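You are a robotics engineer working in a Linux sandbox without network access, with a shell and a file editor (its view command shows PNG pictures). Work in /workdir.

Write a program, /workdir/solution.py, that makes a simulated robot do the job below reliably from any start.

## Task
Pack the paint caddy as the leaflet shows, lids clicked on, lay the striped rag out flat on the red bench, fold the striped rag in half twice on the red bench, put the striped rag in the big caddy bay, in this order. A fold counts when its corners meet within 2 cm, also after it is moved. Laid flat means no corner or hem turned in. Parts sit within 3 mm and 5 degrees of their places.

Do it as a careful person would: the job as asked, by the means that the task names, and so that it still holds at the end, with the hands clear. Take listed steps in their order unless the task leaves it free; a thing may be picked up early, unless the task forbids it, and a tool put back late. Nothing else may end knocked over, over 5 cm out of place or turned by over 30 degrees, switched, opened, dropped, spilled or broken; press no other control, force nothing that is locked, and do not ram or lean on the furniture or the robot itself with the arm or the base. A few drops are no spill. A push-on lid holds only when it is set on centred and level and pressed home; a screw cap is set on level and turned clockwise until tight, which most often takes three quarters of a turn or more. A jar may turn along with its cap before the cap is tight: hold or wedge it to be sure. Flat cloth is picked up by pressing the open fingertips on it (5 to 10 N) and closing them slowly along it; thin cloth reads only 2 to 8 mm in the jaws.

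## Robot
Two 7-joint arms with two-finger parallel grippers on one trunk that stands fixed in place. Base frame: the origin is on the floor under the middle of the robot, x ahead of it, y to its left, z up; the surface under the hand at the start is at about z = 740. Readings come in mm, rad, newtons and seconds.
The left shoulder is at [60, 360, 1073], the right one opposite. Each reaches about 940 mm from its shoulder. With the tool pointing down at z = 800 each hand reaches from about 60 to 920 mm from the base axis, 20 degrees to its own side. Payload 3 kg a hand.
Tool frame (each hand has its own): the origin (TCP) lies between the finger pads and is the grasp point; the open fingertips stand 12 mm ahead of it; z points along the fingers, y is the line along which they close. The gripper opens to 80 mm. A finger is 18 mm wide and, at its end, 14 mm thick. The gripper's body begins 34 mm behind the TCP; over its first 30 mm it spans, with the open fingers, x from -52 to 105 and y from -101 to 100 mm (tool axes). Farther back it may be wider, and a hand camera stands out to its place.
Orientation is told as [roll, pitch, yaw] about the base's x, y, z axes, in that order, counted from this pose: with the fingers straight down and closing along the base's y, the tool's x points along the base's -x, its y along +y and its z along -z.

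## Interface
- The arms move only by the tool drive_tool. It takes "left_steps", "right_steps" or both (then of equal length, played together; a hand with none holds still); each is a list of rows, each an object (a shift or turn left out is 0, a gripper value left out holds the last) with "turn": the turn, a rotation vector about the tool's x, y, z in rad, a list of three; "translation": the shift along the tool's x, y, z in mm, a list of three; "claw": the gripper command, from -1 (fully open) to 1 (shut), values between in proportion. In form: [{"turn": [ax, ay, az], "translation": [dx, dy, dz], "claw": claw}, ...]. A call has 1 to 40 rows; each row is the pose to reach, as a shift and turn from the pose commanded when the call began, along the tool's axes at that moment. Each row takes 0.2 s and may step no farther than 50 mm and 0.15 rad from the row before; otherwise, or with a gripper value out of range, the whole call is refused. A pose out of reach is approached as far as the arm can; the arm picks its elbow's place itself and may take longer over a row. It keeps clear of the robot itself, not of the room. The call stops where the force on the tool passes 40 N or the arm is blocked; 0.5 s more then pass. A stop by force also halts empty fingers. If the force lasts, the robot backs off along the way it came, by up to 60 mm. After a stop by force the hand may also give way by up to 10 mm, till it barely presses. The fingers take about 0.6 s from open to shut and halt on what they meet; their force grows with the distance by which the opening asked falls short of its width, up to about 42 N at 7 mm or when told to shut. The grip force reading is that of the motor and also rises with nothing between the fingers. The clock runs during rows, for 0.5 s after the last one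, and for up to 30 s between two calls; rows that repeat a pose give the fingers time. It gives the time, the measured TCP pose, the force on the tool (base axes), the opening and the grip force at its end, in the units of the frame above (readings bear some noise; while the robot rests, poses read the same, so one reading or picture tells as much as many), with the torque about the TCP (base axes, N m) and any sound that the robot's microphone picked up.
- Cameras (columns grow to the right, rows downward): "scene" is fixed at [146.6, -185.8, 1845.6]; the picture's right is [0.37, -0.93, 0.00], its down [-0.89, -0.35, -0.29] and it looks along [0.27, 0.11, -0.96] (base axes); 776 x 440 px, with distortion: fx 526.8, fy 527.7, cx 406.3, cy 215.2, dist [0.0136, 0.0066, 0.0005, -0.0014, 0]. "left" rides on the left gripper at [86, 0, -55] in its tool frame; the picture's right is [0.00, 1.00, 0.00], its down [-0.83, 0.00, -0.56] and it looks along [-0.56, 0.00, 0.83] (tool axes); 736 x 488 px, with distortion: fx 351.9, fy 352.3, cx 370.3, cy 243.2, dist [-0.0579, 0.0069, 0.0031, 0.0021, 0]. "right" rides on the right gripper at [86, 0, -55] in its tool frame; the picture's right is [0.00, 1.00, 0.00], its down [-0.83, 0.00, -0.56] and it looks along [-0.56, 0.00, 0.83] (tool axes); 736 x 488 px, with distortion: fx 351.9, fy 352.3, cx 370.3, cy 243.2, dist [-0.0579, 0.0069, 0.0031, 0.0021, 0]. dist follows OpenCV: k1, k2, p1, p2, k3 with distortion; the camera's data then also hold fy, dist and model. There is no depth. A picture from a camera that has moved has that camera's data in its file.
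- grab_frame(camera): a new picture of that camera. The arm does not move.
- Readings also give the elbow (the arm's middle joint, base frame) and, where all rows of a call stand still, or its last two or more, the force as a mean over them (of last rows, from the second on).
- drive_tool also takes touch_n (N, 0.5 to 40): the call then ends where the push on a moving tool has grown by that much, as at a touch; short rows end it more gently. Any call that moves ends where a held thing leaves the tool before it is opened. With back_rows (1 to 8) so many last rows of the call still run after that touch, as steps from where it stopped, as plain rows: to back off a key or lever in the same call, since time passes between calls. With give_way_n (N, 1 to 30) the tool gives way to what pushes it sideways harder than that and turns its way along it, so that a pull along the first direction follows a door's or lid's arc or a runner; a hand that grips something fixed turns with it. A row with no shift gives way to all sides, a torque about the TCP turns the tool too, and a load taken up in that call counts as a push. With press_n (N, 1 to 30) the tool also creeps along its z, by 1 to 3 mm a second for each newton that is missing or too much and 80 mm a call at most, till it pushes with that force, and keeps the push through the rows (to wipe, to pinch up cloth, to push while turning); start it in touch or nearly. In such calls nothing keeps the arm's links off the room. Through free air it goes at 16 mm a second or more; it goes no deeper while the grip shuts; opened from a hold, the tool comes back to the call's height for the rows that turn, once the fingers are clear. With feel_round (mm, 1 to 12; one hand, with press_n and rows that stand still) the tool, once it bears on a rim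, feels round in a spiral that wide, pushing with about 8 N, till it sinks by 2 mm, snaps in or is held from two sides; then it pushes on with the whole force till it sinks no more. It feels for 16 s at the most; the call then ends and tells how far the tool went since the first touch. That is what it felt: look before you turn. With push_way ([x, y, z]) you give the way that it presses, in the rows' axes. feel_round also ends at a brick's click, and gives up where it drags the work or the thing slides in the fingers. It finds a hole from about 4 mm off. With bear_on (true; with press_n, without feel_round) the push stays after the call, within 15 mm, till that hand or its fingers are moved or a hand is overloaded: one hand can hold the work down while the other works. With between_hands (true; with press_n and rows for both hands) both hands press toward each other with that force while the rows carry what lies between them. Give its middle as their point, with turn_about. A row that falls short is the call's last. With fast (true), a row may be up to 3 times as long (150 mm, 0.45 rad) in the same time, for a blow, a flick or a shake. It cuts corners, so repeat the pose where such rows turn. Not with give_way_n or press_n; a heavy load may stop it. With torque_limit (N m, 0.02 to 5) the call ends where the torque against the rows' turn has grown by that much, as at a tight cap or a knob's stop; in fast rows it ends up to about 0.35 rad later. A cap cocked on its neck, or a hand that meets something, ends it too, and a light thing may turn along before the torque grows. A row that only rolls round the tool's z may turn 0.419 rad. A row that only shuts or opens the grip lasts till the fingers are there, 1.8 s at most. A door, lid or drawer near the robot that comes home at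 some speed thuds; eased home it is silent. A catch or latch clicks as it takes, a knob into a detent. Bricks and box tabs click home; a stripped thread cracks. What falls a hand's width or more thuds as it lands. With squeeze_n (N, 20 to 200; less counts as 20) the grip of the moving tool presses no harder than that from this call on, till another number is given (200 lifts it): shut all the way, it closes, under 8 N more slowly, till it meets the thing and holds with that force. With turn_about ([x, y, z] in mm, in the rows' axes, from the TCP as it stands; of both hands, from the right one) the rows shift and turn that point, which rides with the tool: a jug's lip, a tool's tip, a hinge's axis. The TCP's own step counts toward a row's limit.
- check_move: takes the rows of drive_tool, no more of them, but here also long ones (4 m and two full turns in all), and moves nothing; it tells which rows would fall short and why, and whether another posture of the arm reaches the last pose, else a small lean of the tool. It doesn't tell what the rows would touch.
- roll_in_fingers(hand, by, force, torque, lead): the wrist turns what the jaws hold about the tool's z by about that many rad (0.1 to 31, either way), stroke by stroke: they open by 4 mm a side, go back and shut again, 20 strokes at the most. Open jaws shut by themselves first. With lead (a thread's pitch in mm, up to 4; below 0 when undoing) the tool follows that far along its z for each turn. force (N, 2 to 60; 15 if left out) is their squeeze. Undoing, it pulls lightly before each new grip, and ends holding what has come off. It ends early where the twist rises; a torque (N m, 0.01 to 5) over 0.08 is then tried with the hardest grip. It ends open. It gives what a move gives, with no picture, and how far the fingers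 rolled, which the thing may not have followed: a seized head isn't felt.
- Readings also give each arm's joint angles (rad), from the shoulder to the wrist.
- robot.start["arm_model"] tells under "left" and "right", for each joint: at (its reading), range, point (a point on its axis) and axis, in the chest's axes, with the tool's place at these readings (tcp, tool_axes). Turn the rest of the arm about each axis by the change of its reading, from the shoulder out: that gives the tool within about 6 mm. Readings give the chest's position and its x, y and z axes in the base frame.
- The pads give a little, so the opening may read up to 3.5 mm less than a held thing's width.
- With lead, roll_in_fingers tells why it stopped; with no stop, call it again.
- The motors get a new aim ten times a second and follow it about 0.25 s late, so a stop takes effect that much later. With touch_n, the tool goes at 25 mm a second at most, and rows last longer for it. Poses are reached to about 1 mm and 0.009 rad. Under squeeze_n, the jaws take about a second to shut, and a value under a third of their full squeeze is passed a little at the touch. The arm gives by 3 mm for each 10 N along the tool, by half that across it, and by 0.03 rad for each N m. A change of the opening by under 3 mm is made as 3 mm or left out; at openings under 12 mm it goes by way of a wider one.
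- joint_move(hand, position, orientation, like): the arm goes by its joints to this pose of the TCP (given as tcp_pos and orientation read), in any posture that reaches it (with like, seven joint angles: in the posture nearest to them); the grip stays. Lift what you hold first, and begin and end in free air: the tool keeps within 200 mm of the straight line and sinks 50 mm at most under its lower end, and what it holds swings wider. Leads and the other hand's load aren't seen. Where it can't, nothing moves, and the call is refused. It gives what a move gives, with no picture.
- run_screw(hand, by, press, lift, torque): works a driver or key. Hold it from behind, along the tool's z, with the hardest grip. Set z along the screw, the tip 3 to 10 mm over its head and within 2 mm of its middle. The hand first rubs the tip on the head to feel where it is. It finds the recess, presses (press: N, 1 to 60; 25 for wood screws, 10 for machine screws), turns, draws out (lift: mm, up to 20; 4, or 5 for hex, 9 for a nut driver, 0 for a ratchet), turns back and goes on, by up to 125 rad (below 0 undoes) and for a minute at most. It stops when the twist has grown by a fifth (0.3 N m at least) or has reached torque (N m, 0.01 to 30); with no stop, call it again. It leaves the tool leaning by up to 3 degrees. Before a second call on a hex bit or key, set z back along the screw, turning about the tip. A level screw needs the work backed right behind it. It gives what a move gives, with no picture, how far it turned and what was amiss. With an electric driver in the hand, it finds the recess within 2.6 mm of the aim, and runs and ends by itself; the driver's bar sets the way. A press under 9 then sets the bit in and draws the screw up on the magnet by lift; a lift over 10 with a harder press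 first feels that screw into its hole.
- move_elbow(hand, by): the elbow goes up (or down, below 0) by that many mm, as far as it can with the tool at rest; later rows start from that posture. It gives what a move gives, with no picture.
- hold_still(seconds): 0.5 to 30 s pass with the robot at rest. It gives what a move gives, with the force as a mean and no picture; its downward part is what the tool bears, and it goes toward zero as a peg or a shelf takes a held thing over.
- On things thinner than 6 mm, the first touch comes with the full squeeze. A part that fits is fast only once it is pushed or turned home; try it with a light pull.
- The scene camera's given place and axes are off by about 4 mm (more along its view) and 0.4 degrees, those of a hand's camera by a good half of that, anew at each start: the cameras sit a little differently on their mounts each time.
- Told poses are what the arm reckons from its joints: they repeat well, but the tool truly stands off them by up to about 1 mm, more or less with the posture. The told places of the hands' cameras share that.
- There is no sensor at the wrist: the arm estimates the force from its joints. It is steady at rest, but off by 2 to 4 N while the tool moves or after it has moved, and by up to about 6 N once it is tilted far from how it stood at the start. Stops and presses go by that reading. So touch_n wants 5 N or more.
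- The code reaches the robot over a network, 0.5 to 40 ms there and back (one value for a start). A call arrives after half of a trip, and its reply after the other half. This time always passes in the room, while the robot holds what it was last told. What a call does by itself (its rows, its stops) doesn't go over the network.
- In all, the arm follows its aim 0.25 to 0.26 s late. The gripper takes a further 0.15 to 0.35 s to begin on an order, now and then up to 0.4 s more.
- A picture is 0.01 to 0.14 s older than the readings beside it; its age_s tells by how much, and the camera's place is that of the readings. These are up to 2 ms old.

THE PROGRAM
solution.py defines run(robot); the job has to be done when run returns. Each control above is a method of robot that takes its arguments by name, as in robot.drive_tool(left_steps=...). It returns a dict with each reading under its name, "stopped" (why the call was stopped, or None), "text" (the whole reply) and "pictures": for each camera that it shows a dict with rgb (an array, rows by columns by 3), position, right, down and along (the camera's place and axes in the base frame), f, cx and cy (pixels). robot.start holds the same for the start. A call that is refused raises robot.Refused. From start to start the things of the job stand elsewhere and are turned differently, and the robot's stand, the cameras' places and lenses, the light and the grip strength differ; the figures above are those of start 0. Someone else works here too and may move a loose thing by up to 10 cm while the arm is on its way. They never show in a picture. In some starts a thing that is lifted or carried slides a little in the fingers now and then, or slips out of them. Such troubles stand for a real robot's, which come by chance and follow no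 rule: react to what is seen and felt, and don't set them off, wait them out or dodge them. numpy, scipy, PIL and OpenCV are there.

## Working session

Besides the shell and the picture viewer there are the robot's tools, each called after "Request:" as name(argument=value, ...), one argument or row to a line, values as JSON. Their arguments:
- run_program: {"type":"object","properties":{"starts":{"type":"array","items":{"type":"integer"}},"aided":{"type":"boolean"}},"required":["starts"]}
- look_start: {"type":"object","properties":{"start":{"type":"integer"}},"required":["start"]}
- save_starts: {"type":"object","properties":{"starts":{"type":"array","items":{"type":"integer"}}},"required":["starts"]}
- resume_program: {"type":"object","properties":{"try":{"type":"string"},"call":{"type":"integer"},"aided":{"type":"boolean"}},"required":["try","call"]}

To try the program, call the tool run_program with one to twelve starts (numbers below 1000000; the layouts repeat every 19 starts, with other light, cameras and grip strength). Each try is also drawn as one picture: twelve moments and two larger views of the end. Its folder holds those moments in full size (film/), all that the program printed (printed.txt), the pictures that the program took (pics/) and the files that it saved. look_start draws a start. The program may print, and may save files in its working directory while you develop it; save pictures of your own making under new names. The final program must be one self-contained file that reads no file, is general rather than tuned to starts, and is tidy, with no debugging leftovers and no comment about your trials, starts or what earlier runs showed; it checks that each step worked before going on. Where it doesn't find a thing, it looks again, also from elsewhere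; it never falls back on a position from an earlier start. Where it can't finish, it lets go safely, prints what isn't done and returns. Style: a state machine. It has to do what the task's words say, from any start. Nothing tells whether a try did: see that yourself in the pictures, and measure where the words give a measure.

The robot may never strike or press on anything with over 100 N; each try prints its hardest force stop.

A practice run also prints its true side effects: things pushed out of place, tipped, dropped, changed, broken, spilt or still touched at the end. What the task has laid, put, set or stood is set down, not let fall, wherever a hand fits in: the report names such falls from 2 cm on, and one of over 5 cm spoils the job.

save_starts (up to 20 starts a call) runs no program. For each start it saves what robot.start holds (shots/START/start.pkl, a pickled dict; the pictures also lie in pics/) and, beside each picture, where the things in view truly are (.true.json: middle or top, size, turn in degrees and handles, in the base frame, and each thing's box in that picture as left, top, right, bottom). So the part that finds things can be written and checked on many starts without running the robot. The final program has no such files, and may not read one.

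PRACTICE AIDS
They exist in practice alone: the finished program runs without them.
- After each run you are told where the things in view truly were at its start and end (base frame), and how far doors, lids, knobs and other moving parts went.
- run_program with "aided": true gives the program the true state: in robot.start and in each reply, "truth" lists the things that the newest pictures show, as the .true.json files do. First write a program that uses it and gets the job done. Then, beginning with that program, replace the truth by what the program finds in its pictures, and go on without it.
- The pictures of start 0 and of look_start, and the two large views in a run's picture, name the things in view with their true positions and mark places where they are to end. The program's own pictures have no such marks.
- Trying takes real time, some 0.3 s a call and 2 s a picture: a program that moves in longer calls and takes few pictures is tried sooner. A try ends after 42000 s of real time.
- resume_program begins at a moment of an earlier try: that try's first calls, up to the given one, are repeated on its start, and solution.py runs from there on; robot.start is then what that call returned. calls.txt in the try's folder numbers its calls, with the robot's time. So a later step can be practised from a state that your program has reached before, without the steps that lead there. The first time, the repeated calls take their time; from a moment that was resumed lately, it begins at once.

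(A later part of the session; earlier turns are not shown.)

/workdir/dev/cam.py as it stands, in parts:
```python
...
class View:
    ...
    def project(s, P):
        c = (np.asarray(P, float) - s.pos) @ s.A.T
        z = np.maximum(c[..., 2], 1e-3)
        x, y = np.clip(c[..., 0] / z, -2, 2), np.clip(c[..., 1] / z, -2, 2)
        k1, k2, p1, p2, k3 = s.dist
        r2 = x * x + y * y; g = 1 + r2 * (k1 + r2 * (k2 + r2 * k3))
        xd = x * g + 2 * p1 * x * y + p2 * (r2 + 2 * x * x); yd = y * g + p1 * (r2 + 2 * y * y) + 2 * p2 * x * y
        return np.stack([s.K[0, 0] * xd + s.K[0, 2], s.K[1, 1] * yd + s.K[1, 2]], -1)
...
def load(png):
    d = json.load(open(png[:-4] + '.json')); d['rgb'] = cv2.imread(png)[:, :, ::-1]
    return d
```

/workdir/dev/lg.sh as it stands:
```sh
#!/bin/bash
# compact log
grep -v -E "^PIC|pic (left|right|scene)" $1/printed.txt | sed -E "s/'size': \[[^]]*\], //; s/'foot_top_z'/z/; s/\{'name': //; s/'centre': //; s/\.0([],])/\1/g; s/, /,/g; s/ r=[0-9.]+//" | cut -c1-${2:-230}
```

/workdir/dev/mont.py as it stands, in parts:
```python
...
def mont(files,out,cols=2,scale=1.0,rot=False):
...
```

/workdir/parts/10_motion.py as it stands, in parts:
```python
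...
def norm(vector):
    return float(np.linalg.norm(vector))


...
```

```bash
cd /workdir && cat > dev/rl.py <<'E'
import pickle,glob,os,sys,json,cv2,numpy as np
def readlog(d):
    L=[]
    with open(d+'/log.pkl','rb') as f:
        while True:
            try: L.append(pickle.load(f))
            except EOFError: break
    pics=sorted([p for p in glob.glob(d+'/pics/*.png') if not os.path.basename(p).startswith('000')],key=lambda p:int(os.path.basename(p).split('_')[0]))
    G=[l for l in L if l['call']=='grab_frame']
    for l,p in zip(G,pics[len(pics)-len(G):] if len(pics)>=len(G) else pics): l['png']=p
    return L
def getpic(l):
    c=l['kw']['camera']; d=dict(l['cams'][c]); d['rgb']=np.ascontiguousarray(cv2.imread(l['png'])[:,:,::-1]); return d
E
python3 - <<'E'
import sys; sys.path.insert(0,'dev')
from rl import *
for s in (19,21,28,31,34,35):
    L=readlog(f'runs/004_start{s}'); last={}
    for l in L:
        for t in l.get('truth') or []:
            n=t['name']
            if 'centre' not in t: continue
            c=np.array(t['centre'])
            if n in last and np.linalg.norm(c-last[n])>2.5:
                d=min(np.linalg.norm(c-l[h+'_tcp_pos']) for h in ('left','right'))
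                if d>45 and (n in('paint caddy','leaflet','striped rag') or l['call']!='grab_frame'): print(s,l['n'],l['time'],n,last[n],c,t.get('yaw'),l['left_tcp_pos'],l['right_tcp_pos'])
            last[n]=c
E
dev/lg.sh runs/004_start21 330| grep -A9 "===== green pot lid"; dev/lg.sh runs/004_start19 330| grep -E "#(7[0-9]|8[0-2]) "; python3 - <<'E'
import sys; sys.path.insert(0,'/workdir/dev')
from rl import *
for l in readlog('/workdir/runs/004_start19')[66:83]:
    if l['call']=='drive_tool': print(l['n'],l['right_joint angles'],l['right_elbow'])
for l in readlog('/workdir/runs/004_start31')[43:45]: print(l['left_tcp_pos'],l['left_orientation'],l['right_tcp_pos'])
E
```

```text
19 125 160.4 green pot lid [ 309. -304.  753.] [ 307. -307.  753.] -66.0 [451.5, 431.1, 950.1] [313.4, -364.7, 831.3]
19 129 165.4 yellow pot lid [326. 266. 747.] [329. 350. 747.] -90.0 [451.4, 431.3, 950.0] [327.4, 265.8, 754.4]
21 139 170.6 green sample pot [ 364. -325.  777.] [ 362. -390.  780.] -112.0 [449.3, 430.5, 948.4] [362.3, -324.9, 815.1]
21 139 170.6 blue sample pot [ 433. -325.  777.] [ 429. -372.  777.] 178.0 [449.3, 430.5, 948.4] [362.3, -324.9, 815.1]
21 139 170.6 yellow sample pot [ 499. -325.  777.] [ 495. -359.  777.] -156.0 [449.3, 430.5, 948.4] [362.3, -324.9, 815.1]
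21 139 170.6 orange sample pot [ 568. -326.  777.] [ 562. -344.  777.] -3.0 [449.3, 430.5, 948.4] [362.3, -324.9, 815.1]
21 139 170.6 blue pot lid [ 433. -325.  806.] [ 429. -372.  806.] 14.0 [449.3, 430.5, 948.4] [362.3, -324.9, 815.1]
21 139 170.6 orange pot lid [ 568. -326.  806.] [ 562. -344.  806.] 0.0 [449.3, 430.5, 948.4] [362.3, -324.9, 815.1]
21 139 170.6 paint caddy [ 465. -250.  758.] [ 446. -293.  758.] -78.0 [449.3, 430.5, 948.4] [362.3, -324.9, 815.1]
21 142 172.5 green sample pot [ 361. -392.  779.] [ 362. -394.  777.] -111.0 [449.8, 430.2, 948.3] [363.5, -325.6, 803.6]
21 144 173.1 green sample pot [ 362. -394.  777.] [ 362. -402.  777.] -109.0 [449.3, 430.5, 948.5] [363.4, -324.5, 802.4]
21 144 173.1 blue sample pot [ 429. -375.  777.] [ 430. -381.  777.] -179.0 [449.3, 430.5, 948.5] [363.4, -324.5, 802.4]
21 144 173.1 yellow sample pot [ 494. -361.  777.] [ 495. -365.  777.] -154.0 [449.3, 430.5, 948.5] [363.4, -324.5, 802.4]
21 144 173.1 blue pot lid [ 429. -375.  806.] [ 430. -381.  806.] 16.0 [449.3, 430.5, 948.5] [363.4, -324.5, 802.4]
21 144 173.1 paint caddy [ 444. -296.  758.] [ 443. -301.  758.] -75.0 [449.3, 430.5, 948.5] [363.4, -324.5, 802.4]
21 169 204.7 blue pot lid [ 432. -382.  806.] [ 429. -382.  806.] 18.0 [451.2, 430.5, 949.4] [481.0, -377.1, 824.8]
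21 181 216.8 green pot lid [ 363. -327.  770.] [ 363. -323.  769.] 61.0 [451.1, 430.5, 949.5] [431.6, -439.7, 798.6]
31 23 29.4 yellow sample pot [598. 116. 771.] [667. 107. 771.] -62.0 [519.7, 249.7, 1179.9] [598.1, 115.9, 870.4]
31 25 30.5 yellow sample pot [667. 107. 771.] [676. 105. 771.] -63.0 [520.0, 249.5, 1179.8] [666.9, 106.3, 870.5]
31 51 62.2 orange sample pot [501. 247. 771.] [514.  55. 771.] 99.0 [520.1, 249.8, 1180.0] [615.1, -476.1, 889.0]
31 51 62.2 green pot lid [463.  66. 747.] [453.  59. 747.] 175.0 [520.1, 249.8, 1180.0] [615.1, -476.1, 889.0]
34 192 235.8 green sample pot [ 514. -274.  777.] [ 512. -305.  777.] 159.0 [450.6, 429.7, 949.8] [602.3, -337.8, 890.3]
34 192 235.8 blue sample pot [ 581. -275.  777.] [ 580. -303.  777.] 170.0 [450.6, 429.7, 949.8] [602.3, -337.8, 890.3]
34 192 235.8 yellow sample pot [ 650. -275.  777.] [ 648. -302.  777.] 35.0 [450.6, 429.7, 949.8] [602.3, -337.8, 890.3]
34 192 235.8 orange sample pot [ 718. -276.  777.] [ 716. -303.  777.] -100.0 [450.6, 429.7, 949.8] [602.3, -337.8, 890.3]
34 192 235.8 sash brush [ 615. -338.  768.] [ 613. -367.  768.] -89.0 [450.6, 429.7, 949.8] [602.3, -337.8, 890.3]
34 192 235.8 green pot lid [ 514. -274.  806.] [ 512. -305.  806.] 15.0 [450.6, 429.7, 949.8] [602.3, -337.8, 890.3]
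34 192 235.8 blue pot lid [ 581. -275.  806.] [ 580. -303.  806.] -71.0 [450.6, 429.7, 949.8] [602.3, -337.8, 890.3]
34 192 235.8 yellow pot lid [ 650. -275.  806.] [ 648. -302.  806.] 145.0 [450.6, 429.7, 949.8] [602.3, -337.8, 890.3]
34 192 235.8 orange pot lid [ 718. -276.  806.] [ 716. -303.  806.] -139.0 [450.6, 429.7, 949.8] [602.3, -337.8, 890.3]
34 192 235.8 paint caddy [ 615. -200.  758.] [ 613. -229.  758.] -90.0 [450.6, 429.7, 949.8] [602.3, -337.8, 890.3]
35 15 19.3 blue sample pot [487. 105. 771.] [ 517. -266.  785.] -90.0 [520.2, 249.5, 1179.9] [522.7, -367.7, 881.5]
35 34 46.5 yellow sample pot [515. 250. 771.] [515.  87. 771.] -133.0 [520.0, 249.8, 1179.9] [600.3, -475.7, 890.6]
35 36 48.8 orange sample pot [611. 190. 771.] [607. 195. 771.] 124.0 [610.1, 190.5, 869.6] [600.2, -475.2, 890.4]
35 38 49.6 orange sample pot [606. 197. 771.] [551. 265. 771.] 124.0 [606.2, 197.1, 870.1] [600.2, -475.2, 890.3]
35 154 192.5 blue sample pot [ 516. -266.  785.] [ 469. -279.  772.] -124.0 [449.1, 430.4, 949.2] [597.5, -474.4, 877.8]
===== green pot lid
  #132 t=161.5 R16 [373.2,252.9,870.9] o[0.002,-0.002,-0.037] F[1.7,1.4,-1.3] w79.9  ['right hand out of reach,approached as far as the arm can: row 14 (row 14: the arm would meet the other arm; short by 9.0 mm and 0.0 rad)']
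  #134 t=164.1 R5 [349.6,315.4,754] o[0.002,-0.002,-0.035] F[0.3,0.8,-2.1] w79.9  
'green pot lid',[351,315,747],'yaw': 71,'tilt': 0,z: [740,755]}
  #136 t=165.8 R3 [349.6,315.3,753.9] o[0.002,-0.002,-0.035] F[0.3,1,-2] w56.7  
  #137 t=167.1 R18 [350,314,818.1] o[0.001,-0.002,-0.036] F[2.6,-0.2,-1.3] w56.7  ['right hand out of reach,approached as far as the arm can: row 3 (row 3: the arm would meet the other arm; short by 31.0 mm and 0.0 rad)']
'green pot lid',[351,314,812],'yaw': 71,'tilt': 0,z: [804,819]}
  #139 t=170.6 R15 [362.3,-324.9,815.1] o[0,0,-0.031] F[-0.2,5,1.1] w56.7  
  #140 t=171.5 R1 [363,-325.5,805.2] o[-0.002,0,-0.033] F[0.7,6.5,1.2] w56.7 {'touch_n': 6} 
'green pot lid',[364,-325,799],'yaw': 71,'tilt': 0,z: [791,806]}
  #71 t=97.6 R4 [675.7,-90.7,787.5] o[0,0.003,0.01] F[-0.8,-1,0.8] w79.8  
  #73 t=99.9 R3 [675.7,-90.7,787.4] o[0.002,0.002,0.01] F[-0.2,-0.8,1] w51.8  
  #74 t=104.6 R15 [312.1,-425.4,830.3] o[0.001,0.002,0.004] F[-0.9,0.1,-0.9] w51.8  
  #76 t=105.4 R1 [313.6,-424.5,826.7] o[0.001,0.002,0.004] F[-0.9,-1.6,-2.6] w51.8  
  #77 t=107.6 R2 [313.8,-423.9,792.8] o[0.001,0.002,0.004] F[-1,-1.1,0.4] w51.8 {'touch_n': 8} ["stopped in row 2 (right hand): the force on the tool changed by as much as was asked; the commanded pose now lies on the row's line,as far along as the tool got"]
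  #79 t=109.0 R2 [313.8,-423.9,792.8] o[0.001,0.002,0.004] F[-1.5,-0.8,0] w75.8  
  #80 t=110.3 R4 [312.5,-425.8,890.2] o[0.001,0,0.004] F[-0.2,-0.9,-0.7] w75.8  
  #82 t=111.7 R11 [311.7,-414.6,889.7] o[0,0,0.002] F[-1,-0.3,-0.2] w79.8  ['right hand out of reach,approached as far as the arm can: row 1 (row 1: joint 2,4 at its end (1 is at the shoulder); short by 7.0 mm and 0.0 rad)']
67 [0.632, 0.094, -0.759, 2.525, 0.12, 0.552, -0.225] [166.1, -353.0, 1382.1]
68 [0.632, 0.094, -0.757, 2.525, 0.12, 0.552, -0.225] [166.1, -353.0, 1382.1]
69 [0.782, 0.667, -0.424, 1.709, 0.349, 0.845, 0.192] [265.1, -205.0, 1275.1]
71 [0.75, 0.82, -0.377, 1.677, 0.421, 0.728, 0.152] [288.0, -188.9, 1231.8]
73 [0.749, 0.82, -0.377, 1.679, 0.421, 0.726, 0.152] [288.0, -188.9, 1231.8]
74 [1.834, 1.045, -1.525, 3.012, 1.539, 1.045, -1.161] [67.9, -72.7, 1228.1]
76 [1.82, 1.04, -1.506, 3.005, 1.553, 1.038, -1.164] [72.1, -73.1, 1227.9]
77 [1.7, 1.019, -1.325, 2.962, 1.702, 0.986, -1.234] [103.0, -71.9, 1222.0]
79 [1.7, 1.019, -1.325, 2.962, 1.702, 0.986, -1.236] [103.0, -71.9, 1222.0]
80 [1.929, 1.365, -1.749, 3.032, 1.37, 1.388, -1.105] [28.9, -45.0, 1152.0]
82 [1.937, 1.724, -1.646, 3.032, 1.513, 1.731, -1.096] [25.1, -38.0, 1031.1]
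[520.1, 249.8, 1180.0] [-0.002, 0.4, -0.002] [496.9, 266.6, 788.0]
[520.0, 249.7, 1180.0] [-0.002, 0.4, -0.002] [500.5, 247.1, 883.9]
```

```bash
cd /workdir
python3 - <<'E'
import sys; sys.path.insert(0,'dev')
from rl import *; from mont import mont
def tagged(s):
    d=f'runs/004_start{s}'
    tags=[l[4:].strip() for l in open(d+'/printed.txt') if l.startswith('PIC')]
    return list(zip(tags,[l for l in readlog(d) if l['call']=='grab_frame']))
T=tagged(34); f=lambda t,k=0:[l['png'] for g,l in T if g==t][k]
fs=[f('survey'),f('survey',1),f('calib'),f('hover yellow sample pot'),f('held yellow sample pot',-1),f('after yellow sample pot'),f('hover orange pot lid'),f('held orange pot lid',-1),f('after orange pot lid'),f('hover brush'),f('held brush')]
T=tagged(35); fs.append(f('final'))
mont(fs,'view/a.jpg',3,0.62,True)
E
```

```text
(no output)
```

View /workdir/view/a.jpg

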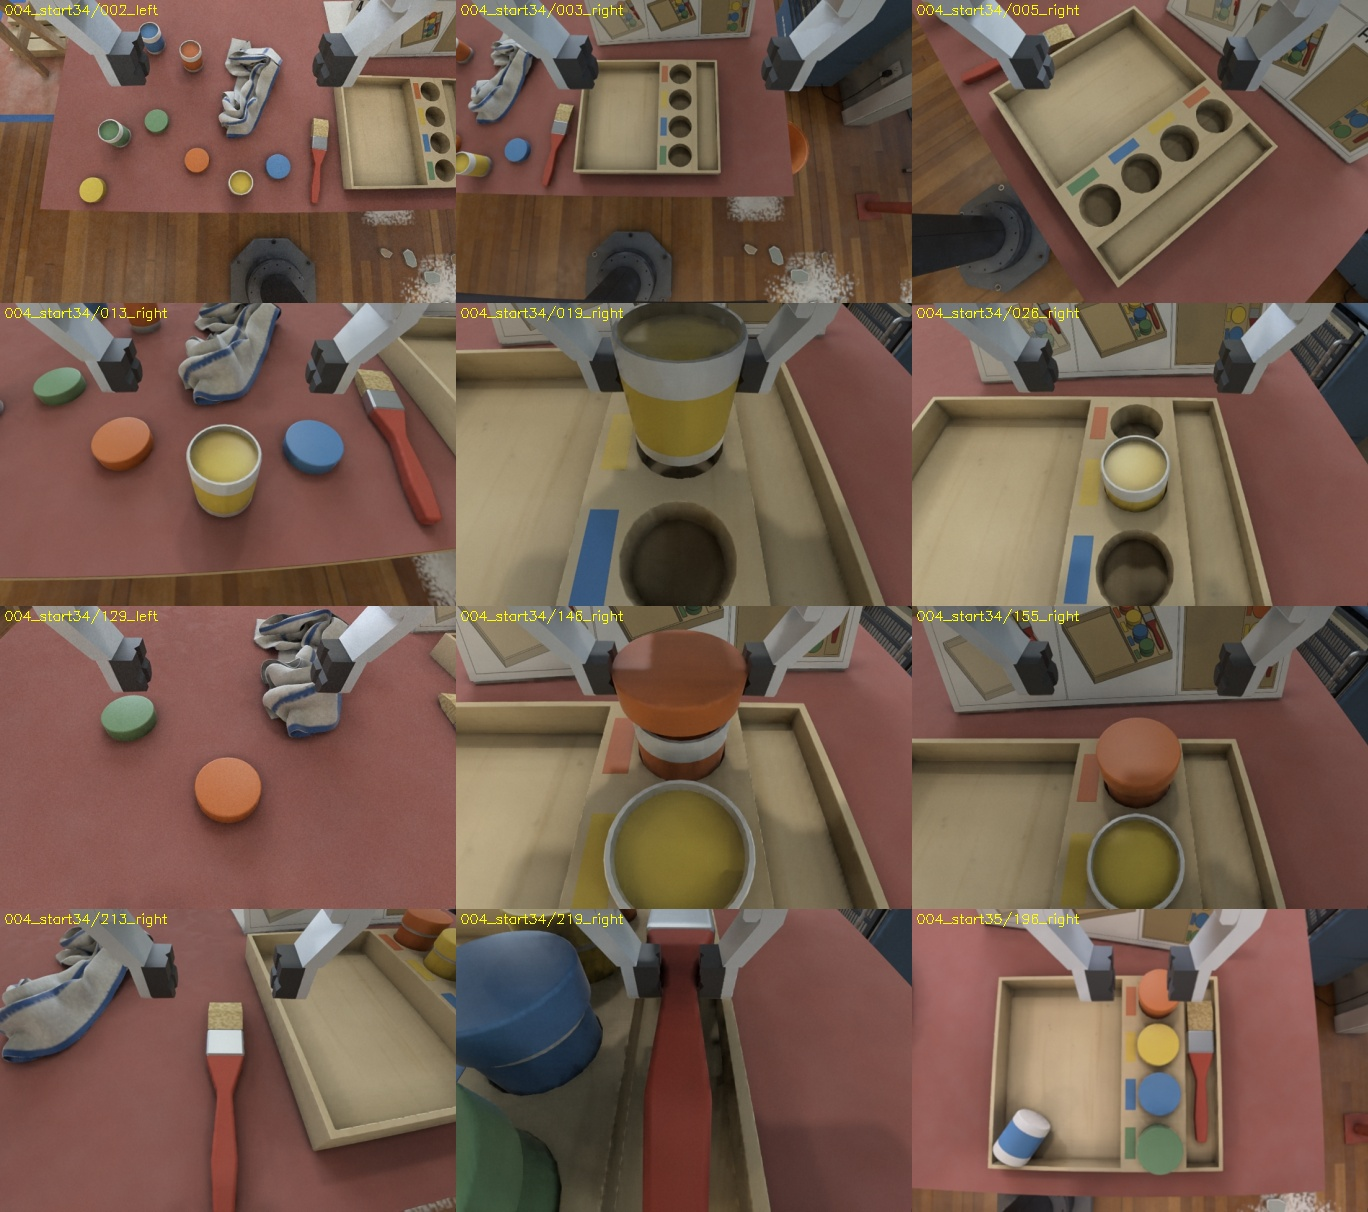

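```bash
cd /workdir && cat > dev/colstat.py <<'E'
import sys; sys.path.insert(0,'dev')
from rl import *; from cam import *
import collections,math
S=collections.defaultdict(list)
def samples():
    for s in range(19):
        st=pickle.load(open(f'shots/{s}/start.pkl','rb'))
        for c in ('left','right'):
            yield st['pictures'][c], json.load(open(f'shots/{s}/pics/000_{c}.true.json'))['things']
    for d in glob.glob('runs/004*'):
        for l in readlog(d):
            if 'png' in l and l[l['kw']['camera']+'_tcp_pos'][2]>860: yield getpic(l), l['truth']
for pic,T in samples():
    v=View(pic); hsv=cv2.cvtColor(cv2.GaussianBlur(v.rgb,(0,0),1.2).astype(np.float32)/255,cv2.COLOR_RGB2HSV)
    def add(n,P):
        u,w=v.project(P).round().astype(int)
        if 5<u<730 and 5<w<325: h=hsv[w,u].copy(); h[0]=(h[0]+60)%360-60; S[n].append(h)
    h=(hsv[...,0]+60)%360-60; m=(abs(h)<14)&(hsv[...,1]>.2); m[325:]=0
    if m.sum()>5000: S['bench'].append([np.median(h[m]),np.median(hsv[m][:,1]),np.median(hsv[m][:,2])])
    for t in T:
        n=t['name']; c=np.array(t.get('centre',[0,0,0]))
        if 'lid' in n: add(n,c+[0,0,7])
        if 'sample' in n and c[2]<773: add(n,c+[4,0,24])
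        if n=='paint caddy' and t['yaw']==-90:
            add('wood',c+[0,70,-12]); add('woodtop',c+[0,-40,18])
            for k,x in dict(orange=102,yellow=34,blue=-34,green=-102).items(): add(k+' label',c+[x,-37,18])
        if n=='sash brush':
            a=math.radians(t['yaw']+90); d=np.array([math.cos(a),math.sin(a),0])
            add('handle',c-55*d+[0,0,6]); add('ferrule',c+42*d+[0,0,7]); add('bristle',c+80*d+[0,0,6])
        if n=='striped rag':
            for k in range(4): add('rag',c+np.r_[np.random.uniform(-20,20,2),10])
for n in sorted(S):
    a=np.array(S[n]); q=np.percentile(a,[3,15,50,85,97],axis=0)
    print(f'{n:18s}{len(a):4d} H',q[:,0].round().astype(int),'S',(q[:,1]*100).round().astype(int),'V',(q[:,2]*100).round().astype(int))
E
python3 dev/colstat.py
```

```text
Traceback (most recent call last):
  File "/workdir/dev/colstat.py", line 13, in <module>
    for pic,T in samples():
                 ~~~~~~~^^
  File "/workdir/dev/colstat.py", line 12, in samples
    if 'png' in l and l[l['kw']['camera']+'_tcp_pos'][2]>860: yield getpic(l), l['truth']
                      ~^^^^^^^^^^^^^^^^^^^^^^^^^^^^^^
KeyError: 'left_tcp_pos'
```

```bash
cd /workdir && python3 - <<'E'
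s=open('dev/rl.py').read()
s=s.replace("    pics=sorted(","""    prev={}
    for l in L:
        if 'left_tcp_pos' in l: prev={k:v for k,v in l.items() if k.startswith(('left_','right_','time'))}
        else: l.update(prev)
    pics=sorted(""")
open('dev/rl.py','w').write(s)
E
python3 dev/colstat.py
```

```text
bench              205 H [ 6  7 10 11 12] S [39 41 43 47 50] V [42 47 53 59 64]
blue label          70 H [209 210 211 213 215] S [29 34 42 47 52] V [43 47 55 60 68]
blue pot lid        59 H [208 210 210 213 215] S [28 37 45 49 51] V [46 55 62 68 75]
blue sample pot     35 H [209 209 210 213 215] S [19 33 42 47 50] V [47 54 62 68 75]
bristle             67 H [ 33  37  39  43 226] S [ 5 34 40 43 47] V [33 60 67 75 79]
ferrule             69 H [  1  25  75 200 253] S [ 1  2  4  8 11] V [41 49 55 72 92]
green label         55 H [ 93  96 104 116 122] S [20 23 26 29 31] V [32 40 49 53 57]
green pot lid       52 H [ 91  94 102 109 118] S [18 21 25 28 31] V [40 49 55 63 65]
green sample pot    36 H [ 84  90 101 108 118] S [18 19 24 30 31] V [46 48 54 62 65]
handle              66 H [ 7  7  9  9 10] S [57 58 61 64 65] V [49 55 61 67 71]
orange label        50 H [16 18 20 21 22] S [51 53 58 67 71] V [51 61 67 73 77]
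orange pot lid      43 H [19 20 21 22 24] S [49 53 63 69 71] V [58 67 75 81 84]
orange sample pot   40 H [19 20 21 22 23] S [40 46 58 71 73] V [59 65 72 82 85]
rag                233 H [  7  27  37 211 240] S [ 2  5 12 24 42] V [25 34 49 71 82]
wood                77 H [35 35 38 41 44] S [25 27 31 34 36] V [61 66 73 77 80]
woodtop             61 H [ 33  34  38  42 211] S [22 28 31 35 37] V [51 60 68 75 81]
yellow label        77 H [40 42 44 47 48] S [49 51 58 65 68] V [45 57 71 79 83]
yellow pot lid      49 H [44 46 47 49 52] S [47 50 57 62 64] V [63 72 80 90 92]
yellow sample pot   34 H [44 45 46 48 54] S [39 51 57 64 66] V [65 72 79 85 88]
```

```bash
cd /workdir && cat >> dev/rl.py <<'E'
def tagged(d):
    tags=[l[4:].strip() for l in open(d+'/printed.txt') if l.startswith('PIC')]
    return list(zip(tags,[l for l in readlog(d) if l['call']=='grab_frame']))
def tr(l,n):
    return next((t for t in l.get('truth') or [] if t['name']==n),None)
E
python3 - <<'E'
import sys; sys.path.insert(0,'dev')
from rl import *; from cam import *
import math
out=[]
for s in (34,28):
    l=[l for g,l in tagged(f'runs/004_start{s}') if g=='hover brush'][0]
    v=View(getpic(l)); t=tr(l,'sash brush'); a=math.radians(t['yaw']+90)
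    X,Y=np.meshgrid(np.arange(-120,120,.2),np.arange(-30,30,.2))
    P=np.stack([t['centre'][0]+X*math.cos(a)-Y*math.sin(a),t['centre'][1]+X*math.sin(a)+Y*math.cos(a),X*0+755],-1)
    uv=v.project(P).astype(np.float32); out.append(cv2.remap(v.rgb,uv[...,0],uv[...,1],2))
l=[l for g,l in tagged(f'runs/004_start28') if g=='final'][0]
v=View(getpic(l)); t=tr(l,'sash brush')
uv=v.project(np.stack([t['centre'][0]+X,t['centre'][1]+Y,X*0+775],-1)).astype(np.float32); out.append(cv2.remap(v.rgb,uv[...,0],uv[...,1],2))
im=np.vstack(out)[:,:,::-1].copy()
for k in range(-120,120,10):
    p=int((k+120)*5); cv2.line(im,(p,290),(p,310),(0,255,0)); cv2.putText(im,str(k),(p-12,325),0,.35,(0,255,0))
cv2.imwrite('view/a.jpg',cv2.resize(im,None,fx=.8,fy=.8,interpolation=3))
# pot band heights
for s in (34,28,21):
    l=[l for g,l in tagged(f'runs/004_start{s}') if g=='around blue sample pot'][0]
    v=View(getpic(l)); c=np.array(tr(l,'blue sample pot')['centre']); d=(v.pos-c)*[1,1,0]; d/=np.linalg.norm(d)
    z=np.arange(-4,68,1.); uv=v.project(c+26*d+np.outer(z-31,[0,0,1])).round().astype(int).clip(0,[735,487])
    px=v.rgb[uv[:,1],uv[:,0]].astype(int); print(''.join('b' if p[2]>p[0]*1.3 else 'r' if p[0]>1.4*p[2] else 'w' for p in px))
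E
```

```text
rrrrrrrrrrwwwwwwwwwwbbbbbbbbbbbbbbbbbbbbbbbbbbbbbbbbbbwwwwwwwwwwwwwwwwww
rrrrrrrwrrrrrrwwwbbbbbbbbbbbbbbbbbbbbbbbbbbbbbbbbbbbwwwwwwwwwwwwwwwwwwww
rrrrrrrwwwwwrrrwbbbbbbbbbbbbbbbbbbbbbbbbbbbbbbbbbbbwwwwwwwwwwwwwwwwwwwww
```

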